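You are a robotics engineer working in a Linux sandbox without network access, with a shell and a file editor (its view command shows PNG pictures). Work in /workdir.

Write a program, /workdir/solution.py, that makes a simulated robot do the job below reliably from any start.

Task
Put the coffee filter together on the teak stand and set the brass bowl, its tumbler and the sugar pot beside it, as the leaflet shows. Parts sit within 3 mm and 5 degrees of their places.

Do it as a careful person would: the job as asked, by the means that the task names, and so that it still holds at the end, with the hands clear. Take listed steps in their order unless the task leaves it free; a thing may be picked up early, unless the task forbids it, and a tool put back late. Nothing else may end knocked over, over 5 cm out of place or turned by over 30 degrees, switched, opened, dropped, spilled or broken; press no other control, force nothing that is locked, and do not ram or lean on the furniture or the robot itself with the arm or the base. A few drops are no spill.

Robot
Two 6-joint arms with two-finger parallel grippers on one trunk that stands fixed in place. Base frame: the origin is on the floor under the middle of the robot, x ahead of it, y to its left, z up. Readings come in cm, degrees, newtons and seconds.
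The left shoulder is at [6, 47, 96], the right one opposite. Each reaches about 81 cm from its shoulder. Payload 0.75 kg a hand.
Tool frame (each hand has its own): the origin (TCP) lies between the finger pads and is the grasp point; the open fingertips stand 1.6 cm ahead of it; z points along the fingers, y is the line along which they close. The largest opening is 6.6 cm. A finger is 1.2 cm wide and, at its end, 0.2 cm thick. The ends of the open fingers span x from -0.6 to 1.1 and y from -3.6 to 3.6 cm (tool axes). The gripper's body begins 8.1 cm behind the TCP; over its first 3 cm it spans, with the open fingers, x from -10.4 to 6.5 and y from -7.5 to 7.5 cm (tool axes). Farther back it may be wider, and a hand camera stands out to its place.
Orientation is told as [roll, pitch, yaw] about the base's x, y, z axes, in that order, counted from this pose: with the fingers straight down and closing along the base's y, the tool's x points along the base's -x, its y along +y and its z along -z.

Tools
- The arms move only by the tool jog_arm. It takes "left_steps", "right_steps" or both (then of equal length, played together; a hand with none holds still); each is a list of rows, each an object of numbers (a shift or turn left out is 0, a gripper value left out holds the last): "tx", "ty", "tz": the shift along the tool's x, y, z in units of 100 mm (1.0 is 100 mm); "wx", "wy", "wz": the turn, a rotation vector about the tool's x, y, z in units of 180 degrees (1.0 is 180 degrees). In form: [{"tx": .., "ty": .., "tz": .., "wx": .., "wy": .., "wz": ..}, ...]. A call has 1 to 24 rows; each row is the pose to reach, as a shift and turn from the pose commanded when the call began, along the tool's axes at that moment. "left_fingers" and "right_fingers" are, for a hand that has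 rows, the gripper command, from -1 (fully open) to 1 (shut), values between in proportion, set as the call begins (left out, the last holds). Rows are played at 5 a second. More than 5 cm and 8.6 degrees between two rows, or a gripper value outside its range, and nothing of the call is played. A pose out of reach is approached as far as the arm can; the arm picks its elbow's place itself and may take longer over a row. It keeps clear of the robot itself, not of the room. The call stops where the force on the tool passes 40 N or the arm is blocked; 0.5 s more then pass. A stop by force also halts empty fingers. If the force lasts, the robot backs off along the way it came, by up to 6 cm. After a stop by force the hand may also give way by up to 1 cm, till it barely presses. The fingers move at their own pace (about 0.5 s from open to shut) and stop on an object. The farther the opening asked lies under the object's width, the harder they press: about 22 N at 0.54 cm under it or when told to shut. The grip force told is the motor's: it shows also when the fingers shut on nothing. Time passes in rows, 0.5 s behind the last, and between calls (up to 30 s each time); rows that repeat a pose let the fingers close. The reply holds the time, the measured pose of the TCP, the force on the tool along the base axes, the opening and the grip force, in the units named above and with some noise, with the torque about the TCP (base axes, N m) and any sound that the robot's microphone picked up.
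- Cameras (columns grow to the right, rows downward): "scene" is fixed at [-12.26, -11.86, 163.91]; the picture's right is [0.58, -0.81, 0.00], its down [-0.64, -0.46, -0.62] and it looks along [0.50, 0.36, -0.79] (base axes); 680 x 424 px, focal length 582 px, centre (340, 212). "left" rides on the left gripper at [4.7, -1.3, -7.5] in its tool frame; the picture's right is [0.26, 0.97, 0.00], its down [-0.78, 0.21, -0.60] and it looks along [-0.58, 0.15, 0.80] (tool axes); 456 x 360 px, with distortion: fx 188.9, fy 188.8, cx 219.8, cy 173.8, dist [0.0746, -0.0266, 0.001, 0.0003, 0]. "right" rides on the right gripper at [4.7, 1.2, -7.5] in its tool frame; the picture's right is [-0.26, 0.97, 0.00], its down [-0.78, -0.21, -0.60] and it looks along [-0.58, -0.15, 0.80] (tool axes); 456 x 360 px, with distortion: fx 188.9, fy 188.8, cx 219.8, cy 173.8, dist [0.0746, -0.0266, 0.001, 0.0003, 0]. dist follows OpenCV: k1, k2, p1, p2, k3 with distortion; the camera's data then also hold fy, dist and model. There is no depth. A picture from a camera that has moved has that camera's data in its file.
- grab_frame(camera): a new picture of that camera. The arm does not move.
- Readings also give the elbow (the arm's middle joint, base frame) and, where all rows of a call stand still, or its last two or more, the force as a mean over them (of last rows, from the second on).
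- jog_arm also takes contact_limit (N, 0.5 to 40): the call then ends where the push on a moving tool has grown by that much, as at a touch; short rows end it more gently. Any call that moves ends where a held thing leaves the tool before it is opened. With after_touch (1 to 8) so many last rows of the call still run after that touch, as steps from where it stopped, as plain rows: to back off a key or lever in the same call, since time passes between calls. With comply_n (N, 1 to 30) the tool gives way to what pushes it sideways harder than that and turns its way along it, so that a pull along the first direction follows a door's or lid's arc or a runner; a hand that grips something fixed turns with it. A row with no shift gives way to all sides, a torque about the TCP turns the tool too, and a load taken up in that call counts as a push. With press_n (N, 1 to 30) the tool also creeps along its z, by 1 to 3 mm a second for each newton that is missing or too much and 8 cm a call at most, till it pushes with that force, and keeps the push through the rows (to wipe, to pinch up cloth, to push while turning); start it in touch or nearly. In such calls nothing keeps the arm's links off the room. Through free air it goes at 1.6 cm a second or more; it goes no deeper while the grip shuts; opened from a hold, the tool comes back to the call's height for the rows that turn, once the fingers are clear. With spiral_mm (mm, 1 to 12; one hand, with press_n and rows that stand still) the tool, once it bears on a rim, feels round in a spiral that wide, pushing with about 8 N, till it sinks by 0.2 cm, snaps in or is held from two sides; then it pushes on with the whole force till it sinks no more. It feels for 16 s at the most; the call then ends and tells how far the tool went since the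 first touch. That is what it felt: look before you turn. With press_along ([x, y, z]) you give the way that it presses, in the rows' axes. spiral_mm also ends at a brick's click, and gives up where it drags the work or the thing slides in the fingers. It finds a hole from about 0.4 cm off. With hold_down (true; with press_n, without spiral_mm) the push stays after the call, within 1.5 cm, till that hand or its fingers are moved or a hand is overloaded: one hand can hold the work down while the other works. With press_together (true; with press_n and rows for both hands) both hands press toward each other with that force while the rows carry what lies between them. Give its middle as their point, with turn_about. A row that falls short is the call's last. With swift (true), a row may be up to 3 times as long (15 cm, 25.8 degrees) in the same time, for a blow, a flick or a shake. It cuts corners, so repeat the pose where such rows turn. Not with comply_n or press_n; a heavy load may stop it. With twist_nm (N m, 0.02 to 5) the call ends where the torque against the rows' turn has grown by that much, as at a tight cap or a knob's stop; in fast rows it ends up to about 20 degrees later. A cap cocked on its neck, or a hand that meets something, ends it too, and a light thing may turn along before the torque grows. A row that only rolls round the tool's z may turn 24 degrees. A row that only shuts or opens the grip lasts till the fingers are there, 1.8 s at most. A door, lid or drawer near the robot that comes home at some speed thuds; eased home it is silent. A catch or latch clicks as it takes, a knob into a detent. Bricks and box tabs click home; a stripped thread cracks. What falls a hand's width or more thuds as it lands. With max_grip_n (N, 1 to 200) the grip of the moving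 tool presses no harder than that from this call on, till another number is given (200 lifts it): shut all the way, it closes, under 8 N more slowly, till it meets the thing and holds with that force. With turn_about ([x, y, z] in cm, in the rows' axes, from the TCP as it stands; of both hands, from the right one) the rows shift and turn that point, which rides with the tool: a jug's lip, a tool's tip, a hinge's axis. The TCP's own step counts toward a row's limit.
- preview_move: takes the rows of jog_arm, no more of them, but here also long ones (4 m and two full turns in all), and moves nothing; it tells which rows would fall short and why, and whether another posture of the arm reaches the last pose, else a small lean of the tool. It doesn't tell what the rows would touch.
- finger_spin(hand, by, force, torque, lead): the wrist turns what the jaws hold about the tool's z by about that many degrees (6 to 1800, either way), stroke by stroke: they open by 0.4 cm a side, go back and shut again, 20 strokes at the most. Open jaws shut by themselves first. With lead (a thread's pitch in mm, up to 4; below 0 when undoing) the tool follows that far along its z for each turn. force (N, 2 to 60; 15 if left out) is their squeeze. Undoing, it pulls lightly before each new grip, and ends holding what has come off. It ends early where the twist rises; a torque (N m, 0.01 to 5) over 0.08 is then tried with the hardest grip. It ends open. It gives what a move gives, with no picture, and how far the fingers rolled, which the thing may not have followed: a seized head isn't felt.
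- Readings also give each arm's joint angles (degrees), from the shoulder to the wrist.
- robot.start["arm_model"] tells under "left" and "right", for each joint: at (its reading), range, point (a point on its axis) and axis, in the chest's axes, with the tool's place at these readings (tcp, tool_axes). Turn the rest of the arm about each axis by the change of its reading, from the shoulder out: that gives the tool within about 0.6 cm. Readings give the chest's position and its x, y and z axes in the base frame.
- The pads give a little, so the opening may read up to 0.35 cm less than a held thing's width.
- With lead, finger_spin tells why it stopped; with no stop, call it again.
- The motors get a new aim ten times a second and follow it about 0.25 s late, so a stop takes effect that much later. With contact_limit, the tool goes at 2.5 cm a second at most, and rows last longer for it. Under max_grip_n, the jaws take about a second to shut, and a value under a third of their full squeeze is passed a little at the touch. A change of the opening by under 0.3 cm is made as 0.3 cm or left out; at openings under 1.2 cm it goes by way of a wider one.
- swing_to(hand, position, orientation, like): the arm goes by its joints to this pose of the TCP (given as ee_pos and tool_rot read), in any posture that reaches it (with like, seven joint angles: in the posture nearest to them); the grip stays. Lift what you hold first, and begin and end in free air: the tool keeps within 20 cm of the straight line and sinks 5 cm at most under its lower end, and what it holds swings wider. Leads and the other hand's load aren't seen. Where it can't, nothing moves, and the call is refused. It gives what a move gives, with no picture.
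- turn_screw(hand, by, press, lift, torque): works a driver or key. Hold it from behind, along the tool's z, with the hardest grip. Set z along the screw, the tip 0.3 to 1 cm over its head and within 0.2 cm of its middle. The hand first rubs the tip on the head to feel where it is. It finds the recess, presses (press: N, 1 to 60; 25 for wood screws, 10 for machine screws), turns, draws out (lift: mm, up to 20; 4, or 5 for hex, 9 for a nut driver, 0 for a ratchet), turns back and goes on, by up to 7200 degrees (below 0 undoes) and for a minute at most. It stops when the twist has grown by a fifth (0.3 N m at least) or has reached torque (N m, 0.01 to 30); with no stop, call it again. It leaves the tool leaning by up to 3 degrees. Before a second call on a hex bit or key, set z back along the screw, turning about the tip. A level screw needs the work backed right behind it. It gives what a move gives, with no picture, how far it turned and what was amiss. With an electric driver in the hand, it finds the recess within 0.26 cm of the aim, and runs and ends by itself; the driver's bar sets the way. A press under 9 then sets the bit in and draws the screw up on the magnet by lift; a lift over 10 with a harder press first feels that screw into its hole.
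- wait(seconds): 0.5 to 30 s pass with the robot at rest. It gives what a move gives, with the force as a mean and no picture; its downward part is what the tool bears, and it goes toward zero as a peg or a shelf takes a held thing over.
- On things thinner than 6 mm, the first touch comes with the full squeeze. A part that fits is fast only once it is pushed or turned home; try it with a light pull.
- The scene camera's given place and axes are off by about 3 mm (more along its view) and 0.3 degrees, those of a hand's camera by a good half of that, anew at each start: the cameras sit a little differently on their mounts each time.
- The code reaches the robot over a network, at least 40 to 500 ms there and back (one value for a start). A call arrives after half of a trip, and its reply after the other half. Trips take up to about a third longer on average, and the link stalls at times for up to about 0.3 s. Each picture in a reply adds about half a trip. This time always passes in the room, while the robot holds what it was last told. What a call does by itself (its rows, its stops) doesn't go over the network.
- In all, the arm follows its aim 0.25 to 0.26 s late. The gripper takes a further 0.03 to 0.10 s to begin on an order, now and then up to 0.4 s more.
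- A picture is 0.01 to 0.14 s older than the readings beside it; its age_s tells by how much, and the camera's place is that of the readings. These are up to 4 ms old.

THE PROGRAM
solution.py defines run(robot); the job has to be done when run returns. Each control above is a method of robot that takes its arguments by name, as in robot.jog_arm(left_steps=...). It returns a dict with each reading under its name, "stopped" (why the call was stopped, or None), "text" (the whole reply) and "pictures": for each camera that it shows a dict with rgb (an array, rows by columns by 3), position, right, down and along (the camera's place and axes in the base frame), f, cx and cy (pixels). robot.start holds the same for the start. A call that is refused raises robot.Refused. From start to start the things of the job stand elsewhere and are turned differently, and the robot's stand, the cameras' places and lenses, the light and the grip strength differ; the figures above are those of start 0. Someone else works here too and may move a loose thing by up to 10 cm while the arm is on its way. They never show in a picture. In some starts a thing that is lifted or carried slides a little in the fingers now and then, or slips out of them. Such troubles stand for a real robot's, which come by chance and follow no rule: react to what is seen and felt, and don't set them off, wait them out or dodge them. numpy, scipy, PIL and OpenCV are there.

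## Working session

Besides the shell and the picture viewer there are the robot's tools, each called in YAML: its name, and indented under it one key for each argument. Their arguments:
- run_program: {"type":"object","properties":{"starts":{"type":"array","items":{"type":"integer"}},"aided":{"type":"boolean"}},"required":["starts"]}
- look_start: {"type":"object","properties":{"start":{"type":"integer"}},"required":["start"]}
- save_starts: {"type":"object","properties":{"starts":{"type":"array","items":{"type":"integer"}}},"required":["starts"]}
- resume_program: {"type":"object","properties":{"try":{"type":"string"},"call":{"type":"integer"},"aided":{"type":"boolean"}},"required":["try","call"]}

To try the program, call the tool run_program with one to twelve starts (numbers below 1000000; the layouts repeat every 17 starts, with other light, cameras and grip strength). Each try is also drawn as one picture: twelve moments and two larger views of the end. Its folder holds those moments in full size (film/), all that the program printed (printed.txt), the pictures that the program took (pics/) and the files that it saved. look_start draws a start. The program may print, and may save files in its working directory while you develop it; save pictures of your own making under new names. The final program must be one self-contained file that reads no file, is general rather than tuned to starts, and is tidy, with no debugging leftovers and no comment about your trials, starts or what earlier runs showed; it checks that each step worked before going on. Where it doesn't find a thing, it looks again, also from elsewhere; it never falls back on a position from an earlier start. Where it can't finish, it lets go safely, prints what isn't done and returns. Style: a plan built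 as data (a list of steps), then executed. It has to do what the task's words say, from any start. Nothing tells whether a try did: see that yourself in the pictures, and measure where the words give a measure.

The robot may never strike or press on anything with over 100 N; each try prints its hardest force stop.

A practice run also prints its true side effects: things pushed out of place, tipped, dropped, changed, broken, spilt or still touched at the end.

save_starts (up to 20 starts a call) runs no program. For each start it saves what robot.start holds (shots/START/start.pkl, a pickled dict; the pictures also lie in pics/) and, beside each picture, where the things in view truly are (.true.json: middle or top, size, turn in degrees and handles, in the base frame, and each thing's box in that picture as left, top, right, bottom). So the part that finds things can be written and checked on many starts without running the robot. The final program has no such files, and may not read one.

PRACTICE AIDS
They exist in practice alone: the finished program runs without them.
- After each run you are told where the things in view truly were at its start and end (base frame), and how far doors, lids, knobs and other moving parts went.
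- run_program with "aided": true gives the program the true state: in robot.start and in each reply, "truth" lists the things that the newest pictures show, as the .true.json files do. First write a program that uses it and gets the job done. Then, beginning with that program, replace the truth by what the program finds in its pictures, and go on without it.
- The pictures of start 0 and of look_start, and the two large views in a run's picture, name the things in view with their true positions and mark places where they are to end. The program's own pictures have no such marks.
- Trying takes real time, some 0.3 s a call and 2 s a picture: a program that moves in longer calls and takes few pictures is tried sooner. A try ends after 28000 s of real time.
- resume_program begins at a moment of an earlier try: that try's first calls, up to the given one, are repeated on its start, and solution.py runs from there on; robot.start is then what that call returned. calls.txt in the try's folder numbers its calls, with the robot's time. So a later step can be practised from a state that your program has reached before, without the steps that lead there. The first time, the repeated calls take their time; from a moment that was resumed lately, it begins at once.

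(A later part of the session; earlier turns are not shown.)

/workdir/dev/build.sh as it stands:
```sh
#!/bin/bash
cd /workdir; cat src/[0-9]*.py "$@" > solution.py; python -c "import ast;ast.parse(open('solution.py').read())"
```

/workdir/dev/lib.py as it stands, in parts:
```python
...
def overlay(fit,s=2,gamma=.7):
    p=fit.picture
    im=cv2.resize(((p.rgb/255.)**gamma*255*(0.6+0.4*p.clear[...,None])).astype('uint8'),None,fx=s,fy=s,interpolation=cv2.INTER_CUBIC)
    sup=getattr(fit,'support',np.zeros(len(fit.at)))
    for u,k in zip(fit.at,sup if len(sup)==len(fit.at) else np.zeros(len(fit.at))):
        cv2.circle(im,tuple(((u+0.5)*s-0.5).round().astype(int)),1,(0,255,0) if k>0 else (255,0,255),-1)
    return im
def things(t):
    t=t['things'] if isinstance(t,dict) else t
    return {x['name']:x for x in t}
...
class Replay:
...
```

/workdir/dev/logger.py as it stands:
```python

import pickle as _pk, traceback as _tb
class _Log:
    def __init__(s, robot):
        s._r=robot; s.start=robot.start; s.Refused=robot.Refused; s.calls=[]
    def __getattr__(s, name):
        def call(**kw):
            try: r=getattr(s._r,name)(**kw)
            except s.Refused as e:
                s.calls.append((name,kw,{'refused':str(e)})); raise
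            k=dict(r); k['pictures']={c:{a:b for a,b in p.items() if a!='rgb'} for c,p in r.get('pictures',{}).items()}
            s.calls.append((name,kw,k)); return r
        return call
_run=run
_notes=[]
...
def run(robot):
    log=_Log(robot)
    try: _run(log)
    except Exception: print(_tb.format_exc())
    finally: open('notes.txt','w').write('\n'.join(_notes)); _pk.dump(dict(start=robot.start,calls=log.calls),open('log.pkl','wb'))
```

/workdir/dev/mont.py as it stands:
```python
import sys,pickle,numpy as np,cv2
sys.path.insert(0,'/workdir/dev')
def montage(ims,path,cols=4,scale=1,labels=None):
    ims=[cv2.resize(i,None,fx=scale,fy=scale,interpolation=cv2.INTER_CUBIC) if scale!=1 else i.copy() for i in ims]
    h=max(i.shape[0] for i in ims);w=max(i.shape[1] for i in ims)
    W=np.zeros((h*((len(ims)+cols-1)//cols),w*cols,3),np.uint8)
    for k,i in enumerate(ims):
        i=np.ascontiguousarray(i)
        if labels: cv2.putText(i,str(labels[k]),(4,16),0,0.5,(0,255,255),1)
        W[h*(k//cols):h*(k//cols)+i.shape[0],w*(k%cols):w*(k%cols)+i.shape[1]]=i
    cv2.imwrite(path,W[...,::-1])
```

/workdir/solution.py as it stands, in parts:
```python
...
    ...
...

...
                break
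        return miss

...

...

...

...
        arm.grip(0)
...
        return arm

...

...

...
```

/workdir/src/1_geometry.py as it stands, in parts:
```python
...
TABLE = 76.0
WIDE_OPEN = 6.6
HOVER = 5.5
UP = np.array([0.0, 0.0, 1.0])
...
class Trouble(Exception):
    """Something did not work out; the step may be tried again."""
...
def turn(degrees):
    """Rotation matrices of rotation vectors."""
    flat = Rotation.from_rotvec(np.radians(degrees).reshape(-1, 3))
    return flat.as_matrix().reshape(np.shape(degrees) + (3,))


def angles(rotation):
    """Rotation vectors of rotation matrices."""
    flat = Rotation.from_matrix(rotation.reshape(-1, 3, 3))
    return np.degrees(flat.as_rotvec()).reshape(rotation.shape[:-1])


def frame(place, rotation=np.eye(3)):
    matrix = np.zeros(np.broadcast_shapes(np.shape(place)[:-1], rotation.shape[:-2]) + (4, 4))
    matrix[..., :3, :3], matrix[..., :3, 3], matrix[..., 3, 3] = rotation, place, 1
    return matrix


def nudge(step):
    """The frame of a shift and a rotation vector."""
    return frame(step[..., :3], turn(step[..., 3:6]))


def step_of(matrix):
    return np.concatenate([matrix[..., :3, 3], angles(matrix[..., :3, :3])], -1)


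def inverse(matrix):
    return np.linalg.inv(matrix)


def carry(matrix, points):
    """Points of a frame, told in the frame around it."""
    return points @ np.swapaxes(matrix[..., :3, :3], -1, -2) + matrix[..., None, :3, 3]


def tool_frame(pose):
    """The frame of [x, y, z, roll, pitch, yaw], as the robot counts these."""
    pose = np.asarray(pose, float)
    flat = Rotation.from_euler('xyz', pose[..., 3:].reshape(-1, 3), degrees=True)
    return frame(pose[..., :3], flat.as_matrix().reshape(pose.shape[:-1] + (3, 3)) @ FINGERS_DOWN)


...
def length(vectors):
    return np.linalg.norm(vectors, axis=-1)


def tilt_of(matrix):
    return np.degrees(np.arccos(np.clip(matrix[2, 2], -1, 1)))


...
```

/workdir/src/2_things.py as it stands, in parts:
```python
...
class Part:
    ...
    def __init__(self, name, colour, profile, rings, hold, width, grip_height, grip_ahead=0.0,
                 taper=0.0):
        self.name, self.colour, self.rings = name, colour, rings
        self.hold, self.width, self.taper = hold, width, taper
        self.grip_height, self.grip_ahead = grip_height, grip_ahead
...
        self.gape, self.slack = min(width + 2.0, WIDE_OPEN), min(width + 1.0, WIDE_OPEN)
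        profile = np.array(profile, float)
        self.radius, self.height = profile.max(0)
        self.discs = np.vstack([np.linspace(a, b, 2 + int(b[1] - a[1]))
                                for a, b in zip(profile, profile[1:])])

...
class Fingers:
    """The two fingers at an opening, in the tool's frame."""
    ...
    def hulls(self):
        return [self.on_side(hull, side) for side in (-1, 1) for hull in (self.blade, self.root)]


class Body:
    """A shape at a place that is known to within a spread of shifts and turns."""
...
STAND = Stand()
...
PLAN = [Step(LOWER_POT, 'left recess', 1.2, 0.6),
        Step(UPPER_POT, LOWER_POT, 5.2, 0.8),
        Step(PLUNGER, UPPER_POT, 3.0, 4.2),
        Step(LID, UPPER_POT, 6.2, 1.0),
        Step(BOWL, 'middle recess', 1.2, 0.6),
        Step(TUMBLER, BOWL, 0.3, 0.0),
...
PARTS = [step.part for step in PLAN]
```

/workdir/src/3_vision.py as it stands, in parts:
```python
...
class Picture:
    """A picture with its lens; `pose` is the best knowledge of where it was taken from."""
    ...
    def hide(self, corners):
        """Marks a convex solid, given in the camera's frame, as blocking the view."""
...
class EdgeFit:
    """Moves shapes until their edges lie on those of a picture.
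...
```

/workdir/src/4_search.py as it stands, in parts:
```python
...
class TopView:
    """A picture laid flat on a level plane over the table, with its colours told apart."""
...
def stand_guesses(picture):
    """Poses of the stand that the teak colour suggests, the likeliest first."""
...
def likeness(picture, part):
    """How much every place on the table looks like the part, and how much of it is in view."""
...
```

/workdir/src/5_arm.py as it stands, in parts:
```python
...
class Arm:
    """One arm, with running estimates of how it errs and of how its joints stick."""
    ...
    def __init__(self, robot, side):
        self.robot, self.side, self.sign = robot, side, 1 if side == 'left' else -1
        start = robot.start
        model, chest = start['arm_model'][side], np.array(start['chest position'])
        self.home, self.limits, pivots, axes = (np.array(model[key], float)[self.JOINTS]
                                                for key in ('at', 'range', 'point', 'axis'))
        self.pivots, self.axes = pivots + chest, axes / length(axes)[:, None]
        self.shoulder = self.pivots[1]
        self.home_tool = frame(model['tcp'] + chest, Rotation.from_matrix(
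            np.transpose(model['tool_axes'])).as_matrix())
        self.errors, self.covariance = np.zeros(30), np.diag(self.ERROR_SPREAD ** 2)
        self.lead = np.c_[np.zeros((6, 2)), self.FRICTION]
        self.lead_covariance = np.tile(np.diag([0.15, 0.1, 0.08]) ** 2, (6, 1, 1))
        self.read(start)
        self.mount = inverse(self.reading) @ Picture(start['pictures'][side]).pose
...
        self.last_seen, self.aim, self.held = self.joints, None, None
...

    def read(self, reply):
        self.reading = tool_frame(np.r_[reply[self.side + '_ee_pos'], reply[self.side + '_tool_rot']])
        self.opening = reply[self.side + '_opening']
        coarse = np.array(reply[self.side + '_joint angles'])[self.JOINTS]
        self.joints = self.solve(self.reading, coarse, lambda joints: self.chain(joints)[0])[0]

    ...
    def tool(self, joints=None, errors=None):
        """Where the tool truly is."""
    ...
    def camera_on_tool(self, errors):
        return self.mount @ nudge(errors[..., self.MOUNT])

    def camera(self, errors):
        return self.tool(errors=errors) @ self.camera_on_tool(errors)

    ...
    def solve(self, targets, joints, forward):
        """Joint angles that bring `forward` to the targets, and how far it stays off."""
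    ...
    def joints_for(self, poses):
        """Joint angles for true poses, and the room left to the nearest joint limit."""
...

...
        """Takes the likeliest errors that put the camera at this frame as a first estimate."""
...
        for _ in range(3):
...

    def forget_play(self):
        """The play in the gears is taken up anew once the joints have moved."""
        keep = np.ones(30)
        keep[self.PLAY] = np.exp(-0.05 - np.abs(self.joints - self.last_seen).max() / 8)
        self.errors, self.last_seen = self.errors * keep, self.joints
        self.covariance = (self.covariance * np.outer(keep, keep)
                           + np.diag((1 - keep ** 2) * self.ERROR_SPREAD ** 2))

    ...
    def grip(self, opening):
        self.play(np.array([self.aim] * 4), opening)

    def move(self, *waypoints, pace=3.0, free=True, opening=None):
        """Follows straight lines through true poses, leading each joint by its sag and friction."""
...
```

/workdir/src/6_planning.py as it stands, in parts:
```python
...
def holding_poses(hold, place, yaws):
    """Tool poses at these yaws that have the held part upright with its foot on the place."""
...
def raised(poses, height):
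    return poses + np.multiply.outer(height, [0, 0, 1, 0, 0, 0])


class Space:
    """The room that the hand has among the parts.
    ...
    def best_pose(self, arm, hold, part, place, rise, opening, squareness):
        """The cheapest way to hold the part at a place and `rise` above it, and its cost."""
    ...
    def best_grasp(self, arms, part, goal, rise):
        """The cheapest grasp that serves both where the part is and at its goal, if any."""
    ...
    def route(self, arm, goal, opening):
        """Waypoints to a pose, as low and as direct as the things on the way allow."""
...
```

```bash
cd /workdir; sed -i 's/28.0, 84.0, 21.0/28.0, 83.0, 23.0/' src/6_planning.py
cat > src/7_workplace.py <<'EOF'
# --------------------------------------------------------------------------------- workplace

def on_table(spread):
    return np.array([spread, spread, 0.02, 0, 0, 0])


class Workplace:
    """What is known of the table, and the ways of looking that keep it up to date."""

    def __init__(self, robot):
        self.robot = robot
        self.arms = [Arm(robot, 'left'), Arm(robot, 'right')]
        self.stand, self.space, self.bodies = None, None, {}
        self.working = None

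    def grab(self, camera):
        return Picture(self.robot.grab_frame(camera=camera)['pictures'][camera])

    def snap(self, arm):
        """A picture from the hand, placed by the arm's estimate and with the fingers masked."""
        picture, fingers = self.grab(arm.side), Fingers(arm.opening)
        arm.forget_play()
        if arm.opening > WIDE_OPEN - 0.1 and not arm.mount_known:
            fit = EdgeFit(picture, [fingers], lambda errors: [inverse(arm.camera_on_tool(errors))])
            result = fit.solve(arm.errors, arm.covariance)
            if fit.match[0] > 0.45:
                (arm.errors, arm.covariance), arm.mount_known = result, True
        for hull in fingers.hulls():
            picture.hide(carry(inverse(arm.camera_on_tool(arm.errors)), hull))
        picture.pose = arm.camera(arm.errors)
        return picture

    def measure(self, arm, picture, bodies=()):
        """Fits the stand and the bodies, which corrects the arm too; tells how well each fits."""
        bodies = [self.stand, *bodies]

        def views(values):
            errors = values[:, :30]
            from_room, from_tool = inverse(arm.camera(errors)), inverse(arm.camera_on_tool(errors))
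            return [(from_tool if body is arm.held else from_room) @ body.pose @ nudge(step)
                    for body, step in zip(bodies, np.split(values[:, 30:], len(bodies), 1))]

        shapes = [body.shape for body in bodies]
        blockers = [(part, inverse(picture.pose) @ body.pose)
                    for part, body in self.bodies.items() if part not in shapes]
        between = [arm.held.shape] if arm.held and arm.held.shape.hold == 'outside' else []
        fit = EdgeFit(picture, shapes, views, blockers, between)
        spreads = np.concatenate([body.spread for body in bodies])
        values, covariance = fit.solve(np.r_[arm.errors, np.zeros(len(spreads))],
                                       block_diag(arm.covariance, np.diag(spreads ** 2)))
        if fit.match[0] > 0.3 or fit.count[0] < 40:
            arm.errors, arm.covariance = values[:30], covariance[:30, :30]
            picture.pose = arm.camera(arm.errors)
        for body, step, match in zip(bodies, values[30:].reshape(-1, 6), fit.match):
            if match > 0.3:
                body.pose = body.pose @ nudge(step)
        return fit

    def draw_back(self, arm):
        """Brings the hand from wherever it starts to its parking place, keeping it high."""
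        outward = arm.pose()[:2] - arm.shoulder[:2]
        near = arm.parking.copy()
        near[:2] = arm.shoulder[:2] + 22 * outward / length(outward)
        near[5] = np.degrees(np.arctan2(outward[1], outward[0])) / 2
        arm.move(near, arm.parking, opening=WIDE_OPEN)

    def go(self, arm, goal, opening=None):
        """Travels to a pose over the table, with the other arm out of the way."""
        if self.working is not arm:
            self.park()
            self.working = arm
            arm.move(arm.gate, opening=opening)
        waypoints = self.space.route(arm, goal, opening or arm.opening) if self.space else [goal]
        arm.move(*waypoints, pace=2.5 if arm.held else 3.0, opening=opening)

    def park(self):
        arm = self.working
        if arm:
            self.go(arm, arm.gate)
            arm.move(arm.parking)
            self.working = None

    def view(self, arm, place, height=28, yaw=0):
        """A picture of the place from as steeply above as the arm reaches, clear of the fingers."""
        poses = np.array([[0, 0, TABLE + height, 0, pitch, yaw] for pitch in range(10, -60, -10)], float)
        tools = tool_frame(poses)
        eyes, sights = (tools @ arm.mount)[:, :3, 3], tools[:, :3, :3] @ [-0.21, 0, 1]
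        poses[:, :2] = place[:2] - (eyes + sights * (TABLE + 3 - eyes[:, 2:]) / sights[:, 2:])[:, :2]
        self.go(arm, poses[(arm.joints_for(poses)[1] > 6).argmax()], WIDE_OPEN)
        return self.snap(arm)

    def stand_in(self, picture, spread):
        """The stand's pose as a picture shows it, or None."""
        best = (0.55, None)
        for _, guess in stand_guesses(picture)[:3]:
            blockers = [(part, inverse(picture.pose) @ body.pose) for part, body in self.bodies.items()]
            fit = EdgeFit(picture, [STAND], lambda steps: [inverse(picture.pose) @ guess @ nudge(steps)],
                          blockers)
            step, _ = fit.solve(np.zeros(6), np.diag(spread) ** 2)
            if fit.count[0] > 120 and fit.match[0] > best[0]:
                best = (fit.match[0], guess @ nudge(step))
        return best[1]

    def find_stand(self):
        """Finds the stand with the scene camera or, failing that, with a hand's."""
        pose = self.stand_in(self.grab('scene'), [1, 1, 0, 0, 0, 3])
        for arm, (x, y) in itertools.product(self.arms, ((46, 8), (52, 0), (42, 20), (42, -12))):
            if pose is None:
                picture = self.view(arm, np.array([x, y * arm.sign]), 32)
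                pose = self.stand_in(picture, [1, 1, 1, 3, 3, 3])
        if pose is None:
            raise Trouble('the stand is not to be seen')
        self.stand = Body(STAND, frame(np.r_[pose[:2, 3], TABLE], turn(UP * angles(pose[:3, :3])[2])))

    def survey_picture(self, arm, place, height, yaw):
        """A picture of the table whose pose the stand confirms, or None."""
        picture = self.view(arm, place, height, yaw)
        if not arm.anchored:
            seen = self.stand_in(picture, [1, 1, 1, 3, 3, 3])
            if seen is not None:
                arm.anchor(self.stand.pose @ inverse(seen) @ picture.pose)
                picture.pose = arm.camera(arm.errors)
        fit = self.measure(arm, picture)
        arm.anchored = fit.match[0] > 0.5
        return picture if arm.anchored else None

    def recognise(self, pictures, parts):
        """Places the parts where the pictures agree on them, the surest first; returns the rest."""
        maps = {}
        for part in parts:
            scores, shares = np.sum([likeness(picture, part) for picture in pictures], 0)
            maps[part] = scores / np.maximum(shares + 0.1, 1)
        taken = [body for part, body in self.bodies.items() if part not in parts]
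        while maps:
            for (part, scores), body in itertools.product(maps.items(), taken):
                apart = 0.7 * (part.radius + body.shape.radius)
                scores[length(TopView.grid - body.place[:2]) < apart] = -1
            part = max(maps, key=lambda part: maps[part].max() - part.sure)
            if maps[part].max() < part.sure:
                break
            cell = np.unravel_index(maps.pop(part).argmax(), TopView.grid.shape[:2])
            self.bodies[part] = Body(part, frame(np.r_[TopView.grid[cell], TABLE]), on_table(0.4))
            taken = [self.bodies[part]]
        return list(maps)

    def survey(self, parts, views):
        """Looks from one viewpoint after the other until all the parts are recognised."""
        pictures, missing = [], parts
        for count, (side, x, y, height, yaw) in enumerate(views):
            place = carry(self.stand.pose, np.array([[x, y, 0]]))[0]
            picture = self.survey_picture(self.arms[side], place, height, yaw)
            pictures += [picture] if picture else []
            if count % 2 and len(pictures) > 1 and all(arm.anchored for arm in self.arms):
                missing = self.recognise(pictures, parts)
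                if not missing:
                    return
        raise Trouble('not found: ' + ', '.join(part.name for part in missing))


EOF
cat > src/8_job.py <<'EOF'
# --------------------------------------------------------------------------------------- job

# Viewpoints as (arm, x and y from the stand's middle, height, yaw).
SURVEY = [(1, -7, -14, 30, 0), (1, -7, 0, 27, 20), (0, -7, 12, 30, 0), (0, -7, -4, 27, -20),
          (0, -14, 16, 31, 25), (0, 0, 8, 33, -40), (1, -14, -18, 31, -25), (1, 0, -8, 33, 40)]


class Job(Workplace):

    def goal(self, step):
        if step.seat in STAND.recesses:
            return carry(self.stand.pose, np.array([[0, STAND.recesses[step.seat][0], step.level]]))[0]
        return self.bodies[step.seat].place + step.level * UP

    def rise(self, step):
        """How far above its goal a part is first held, clear of its seat's rim."""
        rim = 0 if step.seat in STAND.recesses else step.seat.height - step.level
        return max(rim, step.depth) + 2.5

    def settle(self, arm, target, tolerance, point=np.zeros(3), tries=4):
        """Repeats a small move until the readings put the tool's point where it should be."""
        for _ in range(tries):
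            arm.move(target, pace=1.5)
            miss = (carry(arm.tool(), point[None]) - carry(tool_frame(target), point[None]))[0]
            if length(miss * [1, 1, 0.5]) < tolerance:
                break
        return miss

    def sight(self, arm, part):
        """Measures a part that should lie under the hand."""
        body, picture = self.bodies[part], self.snap(arm)
        fit = self.measure(arm, picture, [body])
        note('sight', part.name, fit.match, fit.count, body.place)
        if fit.match[1] < 0.45 or fit.count[1] < 20:
            raise Trouble(f'the {part.name} is not where it was')

    def pick_up(self, step):
        part, body = step.part, self.bodies[step.part]
        cost, arm, pose = self.space.best_grasp(self.arms, part, self.goal(step), self.rise(step))
        note('grasp', cost, arm.side, pose)
        if cost > 100:
            raise Trouble(f'no grasp serves for the {part.name}')
        offset = pose - np.r_[body.place, 0, 0, 0]

        def grasp():
            return offset + np.r_[body.place, 0, 0, 0]

        self.go(arm, raised(grasp(), HOVER), WIDE_OPEN)
        self.sight(arm, part)
        above = part.height - part.grip_height + 2.4 - part.grip_ahead
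        self.settle(arm, raised(grasp(), above), 0.15, tries=2)
        self.sight(arm, part)
        arm.grip(part.gape)
        self.settle(arm, raised(grasp(), above), 0.1, tries=2)
        miss = self.settle(arm, grasp(), 0.12, tries=3)
        note('at grasp', miss)
        if length(miss) > 0.5:
            raise Trouble(f'the fingers did not get round the {part.name}')
        arm.grip(0)
        note('opening', arm.opening)
        arm.held = Body(part, inverse(arm.tool()) @ self.bodies.pop(part).pose, [0.3, 0.3, 0.3, 4, 4, 0])
        self.check_grip(arm)
        arm.move(raised(arm.pose(), 2.0), pace=1.0)
        self.check_load(arm)
        return arm

    def check_grip(self, arm):
        part = arm.held.shape
        if not part.width - 0.5 < arm.opening < part.width + 0.5:
            raise Trouble(f'the {part.name} is not in the hand')

    def check_load(self, arm, others=()):
        """Measures how the part sits in the hand, and where the hand is."""
        self.check_grip(arm)
        fit = self.measure(arm, self.snap(arm), [arm.held, *others])
        now = arm.tool() @ arm.held.pose
        note('load', fit.match, fit.count, now[:3, 3], tilt_of(now), arm.held.place, arm.opening)
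        if fit.match[1] < 0.3:
            raise Trouble(f'the {arm.held.shape.name} is not seen in the hand')

    def put_down(self, arm, step):
        part, held, rise = step.part, arm.held, self.rise(step)
        supports = [self.bodies[step.seat]] if step.seat in self.bodies else []
        _, pose = self.space.best_pose(arm, held.pose, part, self.goal(step), rise, part.slack, 0.5)

        def over(height):
            return holding_poses(held.pose, self.goal(step) + height * UP, pose[5])

        self.go(arm, over(rise))
        self.check_load(arm, supports)
        for attempt in range(6):
            self.settle(arm, over(step.depth + 0.4), 0.15, held.place, 2)
            self.check_load(arm, supports)
            miss = self.settle(arm, over(step.depth + 0.3), 0.06, held.place, 6)
            arm.move(over(-0.2), pace=0.4, free=False)
            off = (arm.tool() @ held.pose)[:3, 3] - self.goal(step)
            self.check_load(arm, supports)
            now = arm.tool() @ held.pose
            note('seat', miss, off, now[:3, 3] - self.goal(step))
            off = now[:3, 3] - self.goal(step)
            if off[2] < 0.25 and length(off[:2]) < 0.2 and tilt_of(now) < 3:
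                break
        self.let_go(arm, step)

    def let_go(self, arm, step):
        part = arm.held.shape
        place = (arm.tool() @ arm.held.pose)[:3, 3]
        arm.grip(part.slack)
        arm.held, self.bodies[part] = None, Body(part, frame(place), [0.3, 0.3, 0.3, 3, 3, 0])
        arm.move(raised(arm.pose(), max(HOVER, step.depth + 2.5)), pace=1.5)
        arm.grip(WIDE_OPEN)
        body = self.bodies[part]
        fit = self.measure(arm, self.snap(arm), [body])
        note('placed', part.name, fit.match, fit.count, body.place - self.goal(step), tilt_of(body.pose))
        body.pose, body.spread = frame(np.r_[body.place[:2], self.goal(step)[2]]), on_table(0.05)

    def carry_out(self, plan):
        for arm in self.arms[::-1]:
            self.draw_back(arm)
        self.find_stand()
        self.survey(PARTS, SURVEY)
        self.space = Space(self.stand, self.bodies)
        for step in plan:
            self.put_down(self.pick_up(step), step)
        self.park()


def note(*items):
    print(*(np.round(item, 2) if isinstance(item, (float, np.ndarray)) else item for item in items))


def run(robot):
    Job(robot).carry_out(PLAN)
EOF
python - <<'EOF'
s=open('/workdir/src/5_arm.py').read()
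s=s.replace("""        self.last_seen, self.aim, self.held, self.mount_known = self.joints, None, None, False
""","""        self.parking = np.r_[self.shoulder + [19, -5 * self.sign, 14], 0, 0, 0]
        self.gate = np.r_[self.shoulder + [19, -20 * self.sign, 14], 0, 0, 0]
        self.last_seen, self.aim, self.held = self.joints, None, None
        self.mount_known = self.anchored = False
""")
s=s.replace("""    def forget_play(self):""","""    def anchor(self, camera):
        \"\"\"Takes the likeliest errors that put the camera at this frame as a first estimate.\"\"\"
        errors, noise = self.errors, np.diag(np.repeat([0.2, 0.4], 3) ** 2)
        for _ in range(3):
            misses = step_of(inverse(camera) @ self.camera(np.vstack([errors, errors + 1e-3 * np.eye(30)])))
            slopes = (misses[1:] - misses[0]).T / 1e-3
            errors = self.errors + self.covariance @ slopes.T @ np.linalg.solve(
                slopes @ self.covariance @ slopes.T + noise, slopes @ (errors - self.errors) - misses[0])
        self.errors = errors

    def forget_play(self):""")
open('/workdir/src/5_arm.py','w').write(s)
s=open('/workdir/src/2_things.py').read()
s=s.replace("""        self.grip_height, self.grip_ahead = grip_height, grip_ahead
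""","""        self.grip_height, self.grip_ahead = grip_height, grip_ahead
        self.sure = 0.6 if len(rings) > 1 else 0.7 if name == 'lid' else 0.8
""")
open('/workdir/src/2_things.py','w').write(s)
s=open('/workdir/dev/logger.py').read()
s=s.replace("_run=run\n","_run=run\n_notes=[]\ndef note(*items): _notes.append(' '.join(str(np.round(i,2) if isinstance(i,(float,np.ndarray)) else i) for i in items))\nnp.set_printoptions(suppress=True,linewidth=200)\n").replace("    finally: _pk","    finally: open('notes.txt','w').write('\\n'.join(_notes)); _pk")
open('/workdir/dev/logger.py','w').write(s)
EOF
dev/build.sh dev/logger.py
```

```text
(no output)
```

run_program:
  starts: [4]
  aided: true

```text
start 4: the program ran to its end; ended at 147 s after 91 calls; force stops 0; side effects: cf plunger is still touched; picture: runs/009_start4/film.png
truly, at the start (base frame, cm): empty lower pot middle [45.0, 21.9, 79.0], turned -83.0 degrees; upper coffee pot middle [30.2, 22.6, 79.6], turned -13.0 degrees; coffee plunger middle [29.7, 12.5, 78.0], turned 10.0 degrees; filter lid middle [33.2, 1.2, 77.3], turned -85.0 degrees; brass bowl middle [45.0, -17.7, 78.0], turned -90.0 degrees; brass tumbler middle [33.6, -8.1, 79.7], turned -96.0 degrees; sugar pot middle [32.6, -18.4, 78.1], turned -46.0 degrees; tomato ketchup bottle flip lid middle [57.5, 5.0, 96.0], turned to -0.0 degrees (shut 0.0, open 150.0); teak coffee stand middle [45.5, 2.3, 76.9], turned -90.0 degrees; tomato ketchup bottle middle [57.5, 5.0, 85.8], turned 82.0 degrees; cucumber round middle [35.8, -29.3, 77.5], turned 52.0 degrees; dial middle [56.0, 18.0, 80.8], turned to 0.0 degrees (shut 0.0, open 355.0); kitchen timer middle [56.0, 18.0, 77.7], turned 90.0 degrees; cucumber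 round middle [35.8, -36.8, 77.5], turned 115.0 degrees; tomato round middle [43.2, -33.0, 77.6], turned 134.0 degrees; leaflet middle [39.6, 48.7, 89.3], turned -89.0 degrees
truly, at the end (base frame, cm): empty lower pot middle [45.4, 11.9, 80.0], turned -132.0 degrees; upper coffee pot middle [45.4, 11.8, 85.6], turned -61.0 degrees; coffee plunger middle [45.5, 11.8, 87.2], turned -15.0 degrees; filter lid middle [33.2, 1.2, 77.3], turned -85.0 degrees; brass bowl middle [45.0, -17.7, 78.0], turned -90.0 degrees; brass tumbler middle [33.6, -8.1, 79.7], turned -96.0 degrees; sugar pot middle [32.6, -18.4, 78.1], turned -46.0 degrees; tomato ketchup bottle middle [57.5, 5.0, 85.8], turned 82.0 degrees; dial middle [56.0, 18.0, 80.8], turned to 0.0 degrees (shut 0.0, open 355.0); tomato ketchup bottle flip lid middle [57.5, 5.0, 96.0], turned to -0.0 degrees (shut 0.0, open 150.0); teak coffee stand middle [45.5, 2.3, 76.9], turned -90.0 degrees; kitchen timer middle [56.0, 18.0, 77.7], turned 90.0 degrees; tiny steel salt bowl middle [59.8, -4.5, 77.4], turned 90.0 degrees; lunch box lid middle [72.0, 22.3, 82.7], turned to -0.0 degrees (shut 0.0, open 105.0); lunch box middle [72.0, 22.0, 78.2], turned 178.0 degrees; small steel dip bowl middle [56.2, -15.0, 77.8], turned 90.0 degrees
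truly, parts that move: tomato ketchup bottle flip lid turns from 0 (shut) to 150 (open) degrees: -0 at the start, -0 to -0 on the way, -0 at the end; dial turns from 0 (shut) to 355 (open) degrees: 0 at the start, 0 to 0 on the way, 0 at the end; lunch box lid turns from 0 (shut) to 105 (open) degrees: -0 at the start, -0 to -0 on the way, -0 at the end
Traceback (most recent call last):
  File "solution.py", line 1088, in run
    try: _run(log)
         ~~~~^^^^^
  File "solution.py", line 1068, in run
    Job(robot).carry_out(PLAN)
    ~~~~~~~~~~~~~~~~~~~~^^^^^^
  File "solution.py", line 1059, in carry_out
    self.put_down(self.pick_up(step), step)
    ~~~~~~~~~~~~~^^^^^^^^^^^^^^^^^^^^^^^^^^
  File "solution.py", line 1032, in put_down
    self.check_load(arm, supports)
    ~~~~~~~~~~~~~~~^^^^^^^^^^^^^^^
  File "solution.py", line 1014, in check_load
    raise Trouble(f'the {arm.held.shape.name} is not seen in the hand')
<run_path>.Trouble: the plunger is not seen in the hand
```

```bash
cd /workdir; cat runs/009_start4/notes.txt; cat > dev/rp.py <<'EOF'
"""replay: python rp.py run [first last] -> overlays + truth comparison"""
from lib import *
NAMES=dict(zip(PARTS,['empty lower pot','upper coffee pot','coffee plunger','filter lid','brass bowl','brass tumbler','sugar pot']))
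R=Replay(sys.argv[1]); ims=[]; labels=[]; lo,hi=map(int,sys.argv[2:4]) if len(sys.argv)>3 else (0,999)
quiet='-q' in sys.argv
_m=Workplace.measure
def measure(self,arm,picture,bodies=()):
    fit=_m(self,arm,picture,bodies); r=R.D['calls'][R.i-1][2]
    if lo<=R.i<=hi:
        ims.append(overlay(fit,1 if '-z' not in sys.argv else 2)); labels.append(R.i)
        if r.get('truth') and not quiet:
            T=things(r['truth']); S=np.array(things(R.start['truth'])['teak coffee stand']['centre'])-[0,0,.9]; o=''
            for b in bodies:
                if NAMES[b.shape] in T:
                    t=T[NAMES[b.shape]]; P=arm.tool()@b.pose if b is arm.held else b.pose
                    c=carry(inverse(self.stand.pose)@P,np.array([[0,0,b.shape.height/2]]))[0]
                    o+=f" {b.shape.name} err {c-(t['centre']-S)} tilt {tilt_of(P):.1f}/{t['tilt']}"
            print('#',R.i,fit.match,fit.count,o)
    return fit
Workplace.measure=measure
if '-n' not in sys.argv: note=lambda *a:None
else:
    _n=note; note=lambda *a:_n(R.i,*a) if lo<=R.i<=hi else None
try: run(R)
except (End,Trouble) as e: print(repr(e))
if ims: montage(ims[:20],'/workdir/pics/rp.png',cols=4 if '-z' not in sys.argv else 2,labels=labels)
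EOF
cd dev; python rp.py 009_start4 20 99
```

```text
grasp 1.44 left [ 45.17  21.85  80.72   0.   -25.    47.01]
sight lower pot [0.38 0.62] [  4 144] [45.09 21.48 75.99]
sight lower pot [0.51 0.66] [  7 144] [45.08 21.49 75.99]
at grasp [-0.01 -0.   -0.12]
opening 5.67
load [0.64 0.74] [ 13 144] [44.94 21.54 77.66] 0.79 [2.08 0.06 4.09] 5.67
load [0.62 0.67] [ 99 144] [45.44 11.55 80.22] 0.74 [2.16 0.06 4.07] 5.67
load [0.59 0.68] [ 86 144] [45.54 11.53 78.32] 0.46 [2.17 0.07 4.07] 5.67
load [0.51 0.69] [ 74 144] [45.58 11.54 76.97] 0.1 [2.19 0.07 4.06] 5.67
seat [-0.01 -0.03 -0.04] [ 0.04  0.06 -0.24] [ 0.02  0.07 -0.23]
placed lower pot [0.59 0.79] [ 78 144] [ 0.02 -0.04 -0.27] 0.79
grasp 1.94 left [ 30.5   22.84  81.94   0.   -30.    45.02]
sight upper pot [0.62 0.75] [ 30 144] [30.46 22.18 76.01]
sight upper pot [0.71 0.69] [ 26 144] [30.36 22.2  76.  ]
at grasp [-0.03 -0.08 -0.06]
opening 5.64
load [0.66 0.61] [ 19 144] [30.32 22.27 77.88] 1.02 [3.03 0.08 4.95] 5.64
load [0.64 0.52 0.45] [ 52 144  43] [45.4  11.45 85.74] 0.24 [3.04 0.06 4.96] 5.64
load [0.63 0.57 0.6 ] [ 57 144  44] [45.57 11.43 83.61] 0.05 [3.03 0.06 4.96] 5.64
load [0.64 0.56 0.57] [ 62 144  40] [45.58 11.51 82.25] 0.24 [3.03 0.07 4.96] 5.64
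seat [ 0.02 -0.04  0.04] [ 0.07  0.01 -0.13] [ 0.14  0.05 -0.12]
placed upper pot [0.68 0.83] [ 23 144] [ 0.12 -0.08 -0.49] 0.71
grasp 0.44 left [ 29.81  12.01  79.96   0.   -15.     4.09]
sight plunger [0.7  0.78] [71 59] [29.99 12.21 76.03]
sight plunger [0.68 0.78] [73 59] [30.02 12.22 76.06]
at grasp [ 0.04 -0.01 -0.04]
opening 1.23
load [0.   0.75] [ 0 48] [30.07 12.27 78.19] 0.63 [ 1.23 -0.    3.62] 1.23
load [0.73 0.65 0.76] [189  47  65] [45.33 11.38 92.48] 2.73 [ 1.23 -0.01  3.68] 1.23
load [0.73 0.75 0.59] [184  47  61] [45.5  11.42 90.09] 0.47 [ 1.23 -0.01  3.67] 1.23
load [0.69 0.   0.41] [160   0  64] [45.61 11.43 85.41] 0.15 [ 1.23 -0.01  3.67] 1.23grasp 1.44 left [ 45.17  21.85  80.72   0.   -25.    47.01]
# 20 [0.38 0.62] [  4 144]  lower pot err [ 0.01 -0.09 -0.01] tilt 0.0/0
sight lower pot [0.38 0.62] [  4 144] [45.09 21.48 75.99]
# 22 [0.51 0.66] [  7 144]  lower pot err [-0.01 -0.08 -0.01] tilt 0.0/0
sight lower pot [0.51 0.66] [  7 144] [45.08 21.49 75.99]
at grasp [-0.01 -0.   -0.12]
opening 5.67
# 31 [0.64 0.74] [ 13 144]  lower pot err [ 0.1   0.05 -0.04] tilt 0.8/0
load [0.64 0.74] [ 13 144] [44.94 21.54 77.66] 0.79 [2.08 0.06 4.09] 5.67
# 33 [0.62 0.67] [ 99 144]  lower pot err [ 0.12 -0.04 -0.08] tilt 0.7/0
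load [0.62 0.67] [ 99 144] [45.44 11.55 80.22] 0.74 [2.16 0.06 4.07] 5.67
# 35 [0.59 0.68] [ 86 144]  lower pot err [ 0.1  -0.05 -0.08] tilt 0.5/0
load [0.59 0.68] [ 86 144] [45.54 11.53 78.32] 0.46 [2.17 0.07 4.07] 5.67
# 39 [0.51 0.69] [ 74 144]  lower pot err [ 0.13 -0.03 -0.03] tilt 0.1/1
load [0.51 0.69] [ 74 144] [45.58 11.54 76.97] 0.1 [2.19 0.07 4.06] 5.67
seat [-0.01 -0.03 -0.04] [ 0.04  0.06 -0.24] [ 0.02  0.07 -0.23]
# 43 [0.59 0.79] [ 78 144]  lower pot err [ 0.03 -0.1  -0.07] tilt 0.8/0
placed lower pot [0.59 0.79] [ 78 144] [ 0.02 -0.04 -0.27] 0.79
grasp 1.94 left [ 30.5   22.84  81.94   0.   -30.    45.02]
# 45 [0.62 0.75] [ 30 144]  upper pot err [ 0.18 -0.13  0.01] tilt 0.0/0
sight upper pot [0.62 0.75] [ 30 144] [30.46 22.18 76.01]
# 47 [0.71 0.69] [ 26 144]  upper pot err [ 0.08 -0.1   0.  ] tilt 0.0/0
sight upper pot [0.71 0.69] [ 26 144] [30.36 22.2  76.  ]
at grasp [-0.03 -0.08 -0.06]
opening 5.64
# 54 [0.66 0.61] [ 19 144]  upper pot err [ 0.08 -0.08 -0.02] tilt 1.0/0
load [0.66 0.61] [ 19 144] [30.32 22.27 77.88] 1.02 [3.03 0.08 4.95] 5.64
# 56 [0.64 0.52 0.45] [ 52 144  43]  upper pot err [ 0.16 -0.12 -0.16] tilt 0.2/1 lower pot err [-0.03 -0.06  0.19] tilt 0.0/0
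load [0.64 0.52 0.45] [ 52 144  43] [45.4  11.45 85.74] 0.24 [3.04 0.06 4.96] 5.64
# 58 [0.63 0.57 0.6 ] [ 57 144  44]  upper pot err [ 0.21 -0.03 -0.09] tilt 0.0/1 lower pot err [-0.06 -0.07  0.19] tilt 0.0/0
load [0.63 0.57 0.6 ] [ 57 144  44] [45.57 11.43 83.61] 0.05 [3.03 0.06 4.96] 5.64
# 64 [0.64 0.56 0.57] [ 62 144  40]  upper pot err [ 0.21 -0.05 -0.15] tilt 0.2/1 lower pot err [-0.01 -0.01  0.18] tilt 0.0/0
load [0.64 0.56 0.57] [ 62 144  40] [45.58 11.51 82.25] 0.24 [3.03 0.07 4.96] 5.64
seat [ 0.02 -0.04  0.04] [ 0.07  0.01 -0.13] [ 0.14  0.05 -0.12]
# 68 [0.68 0.83] [ 23 144]  upper pot err [ 0.14 -0.07 -0.12] tilt 0.7/0
placed upper pot [0.68 0.83] [ 23 144] [ 0.12 -0.08 -0.49] 0.71
grasp 0.44 left [ 29.81  12.01  79.96   0.   -15.     4.09]
# 70 [0.7  0.78] [71 59]  plunger err [0.23 0.01 0.  ] tilt 0.0/0
sight plunger [0.7  0.78] [71 59] [29.99 12.21 76.03]
# 72 [0.68 0.78] [73 59]  plunger err [0.26 0.02 0.03] tilt 0.0/0
sight plunger [0.68 0.78] [73 59] [30.02 12.22 76.06]
at grasp [ 0.04 -0.01 -0.04]
opening 1.23
# 79 [0.   0.75] [ 0 48]  plunger err [ 0.18 -0.04  0.17] tilt 0.6/0
load [0.   0.75] [ 0 48] [30.07 12.27 78.19] 0.63 [ 1.23 -0.    3.62] 1.23
# 81 [0.73 0.65 0.76] [189  47  65]  plunger err [ 0.08 -0.07  0.15] tilt 2.7/0 upper pot err [ 0.09 -0.05  0.36] tilt 0.0/0
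load [0.73 0.65 0.76] [189  47  65] [45.33 11.38 92.48] 2.73 [ 1.23 -0.01  3.68] 1.23
# 84 [0.73 0.75 0.59] [184  47  61]  plunger err [ 0.02 -0.05  0.16] tilt 0.5/3 upper pot err [ 0.09 -0.05  0.36] tilt 0.0/0
load [0.73 0.75 0.59] [184  47  61] [45.5  11.42 90.09] 0.47 [ 1.23 -0.01  3.67] 1.23
# 91 [0.69 0.   0.41] [160   0  64]  plunger err [ 0.04 -0.04  0.18] tilt 0.2/3 upper pot err [ 0.07 -0.04  0.35] tilt 0.0/0
load [0.69 0.   0.41] [160   0  64] [45.61 11.43 85.41] 0.15 [ 1.23 -0.01  3.67] 1.23
Trouble('the plunger is not seen in the hand')
```

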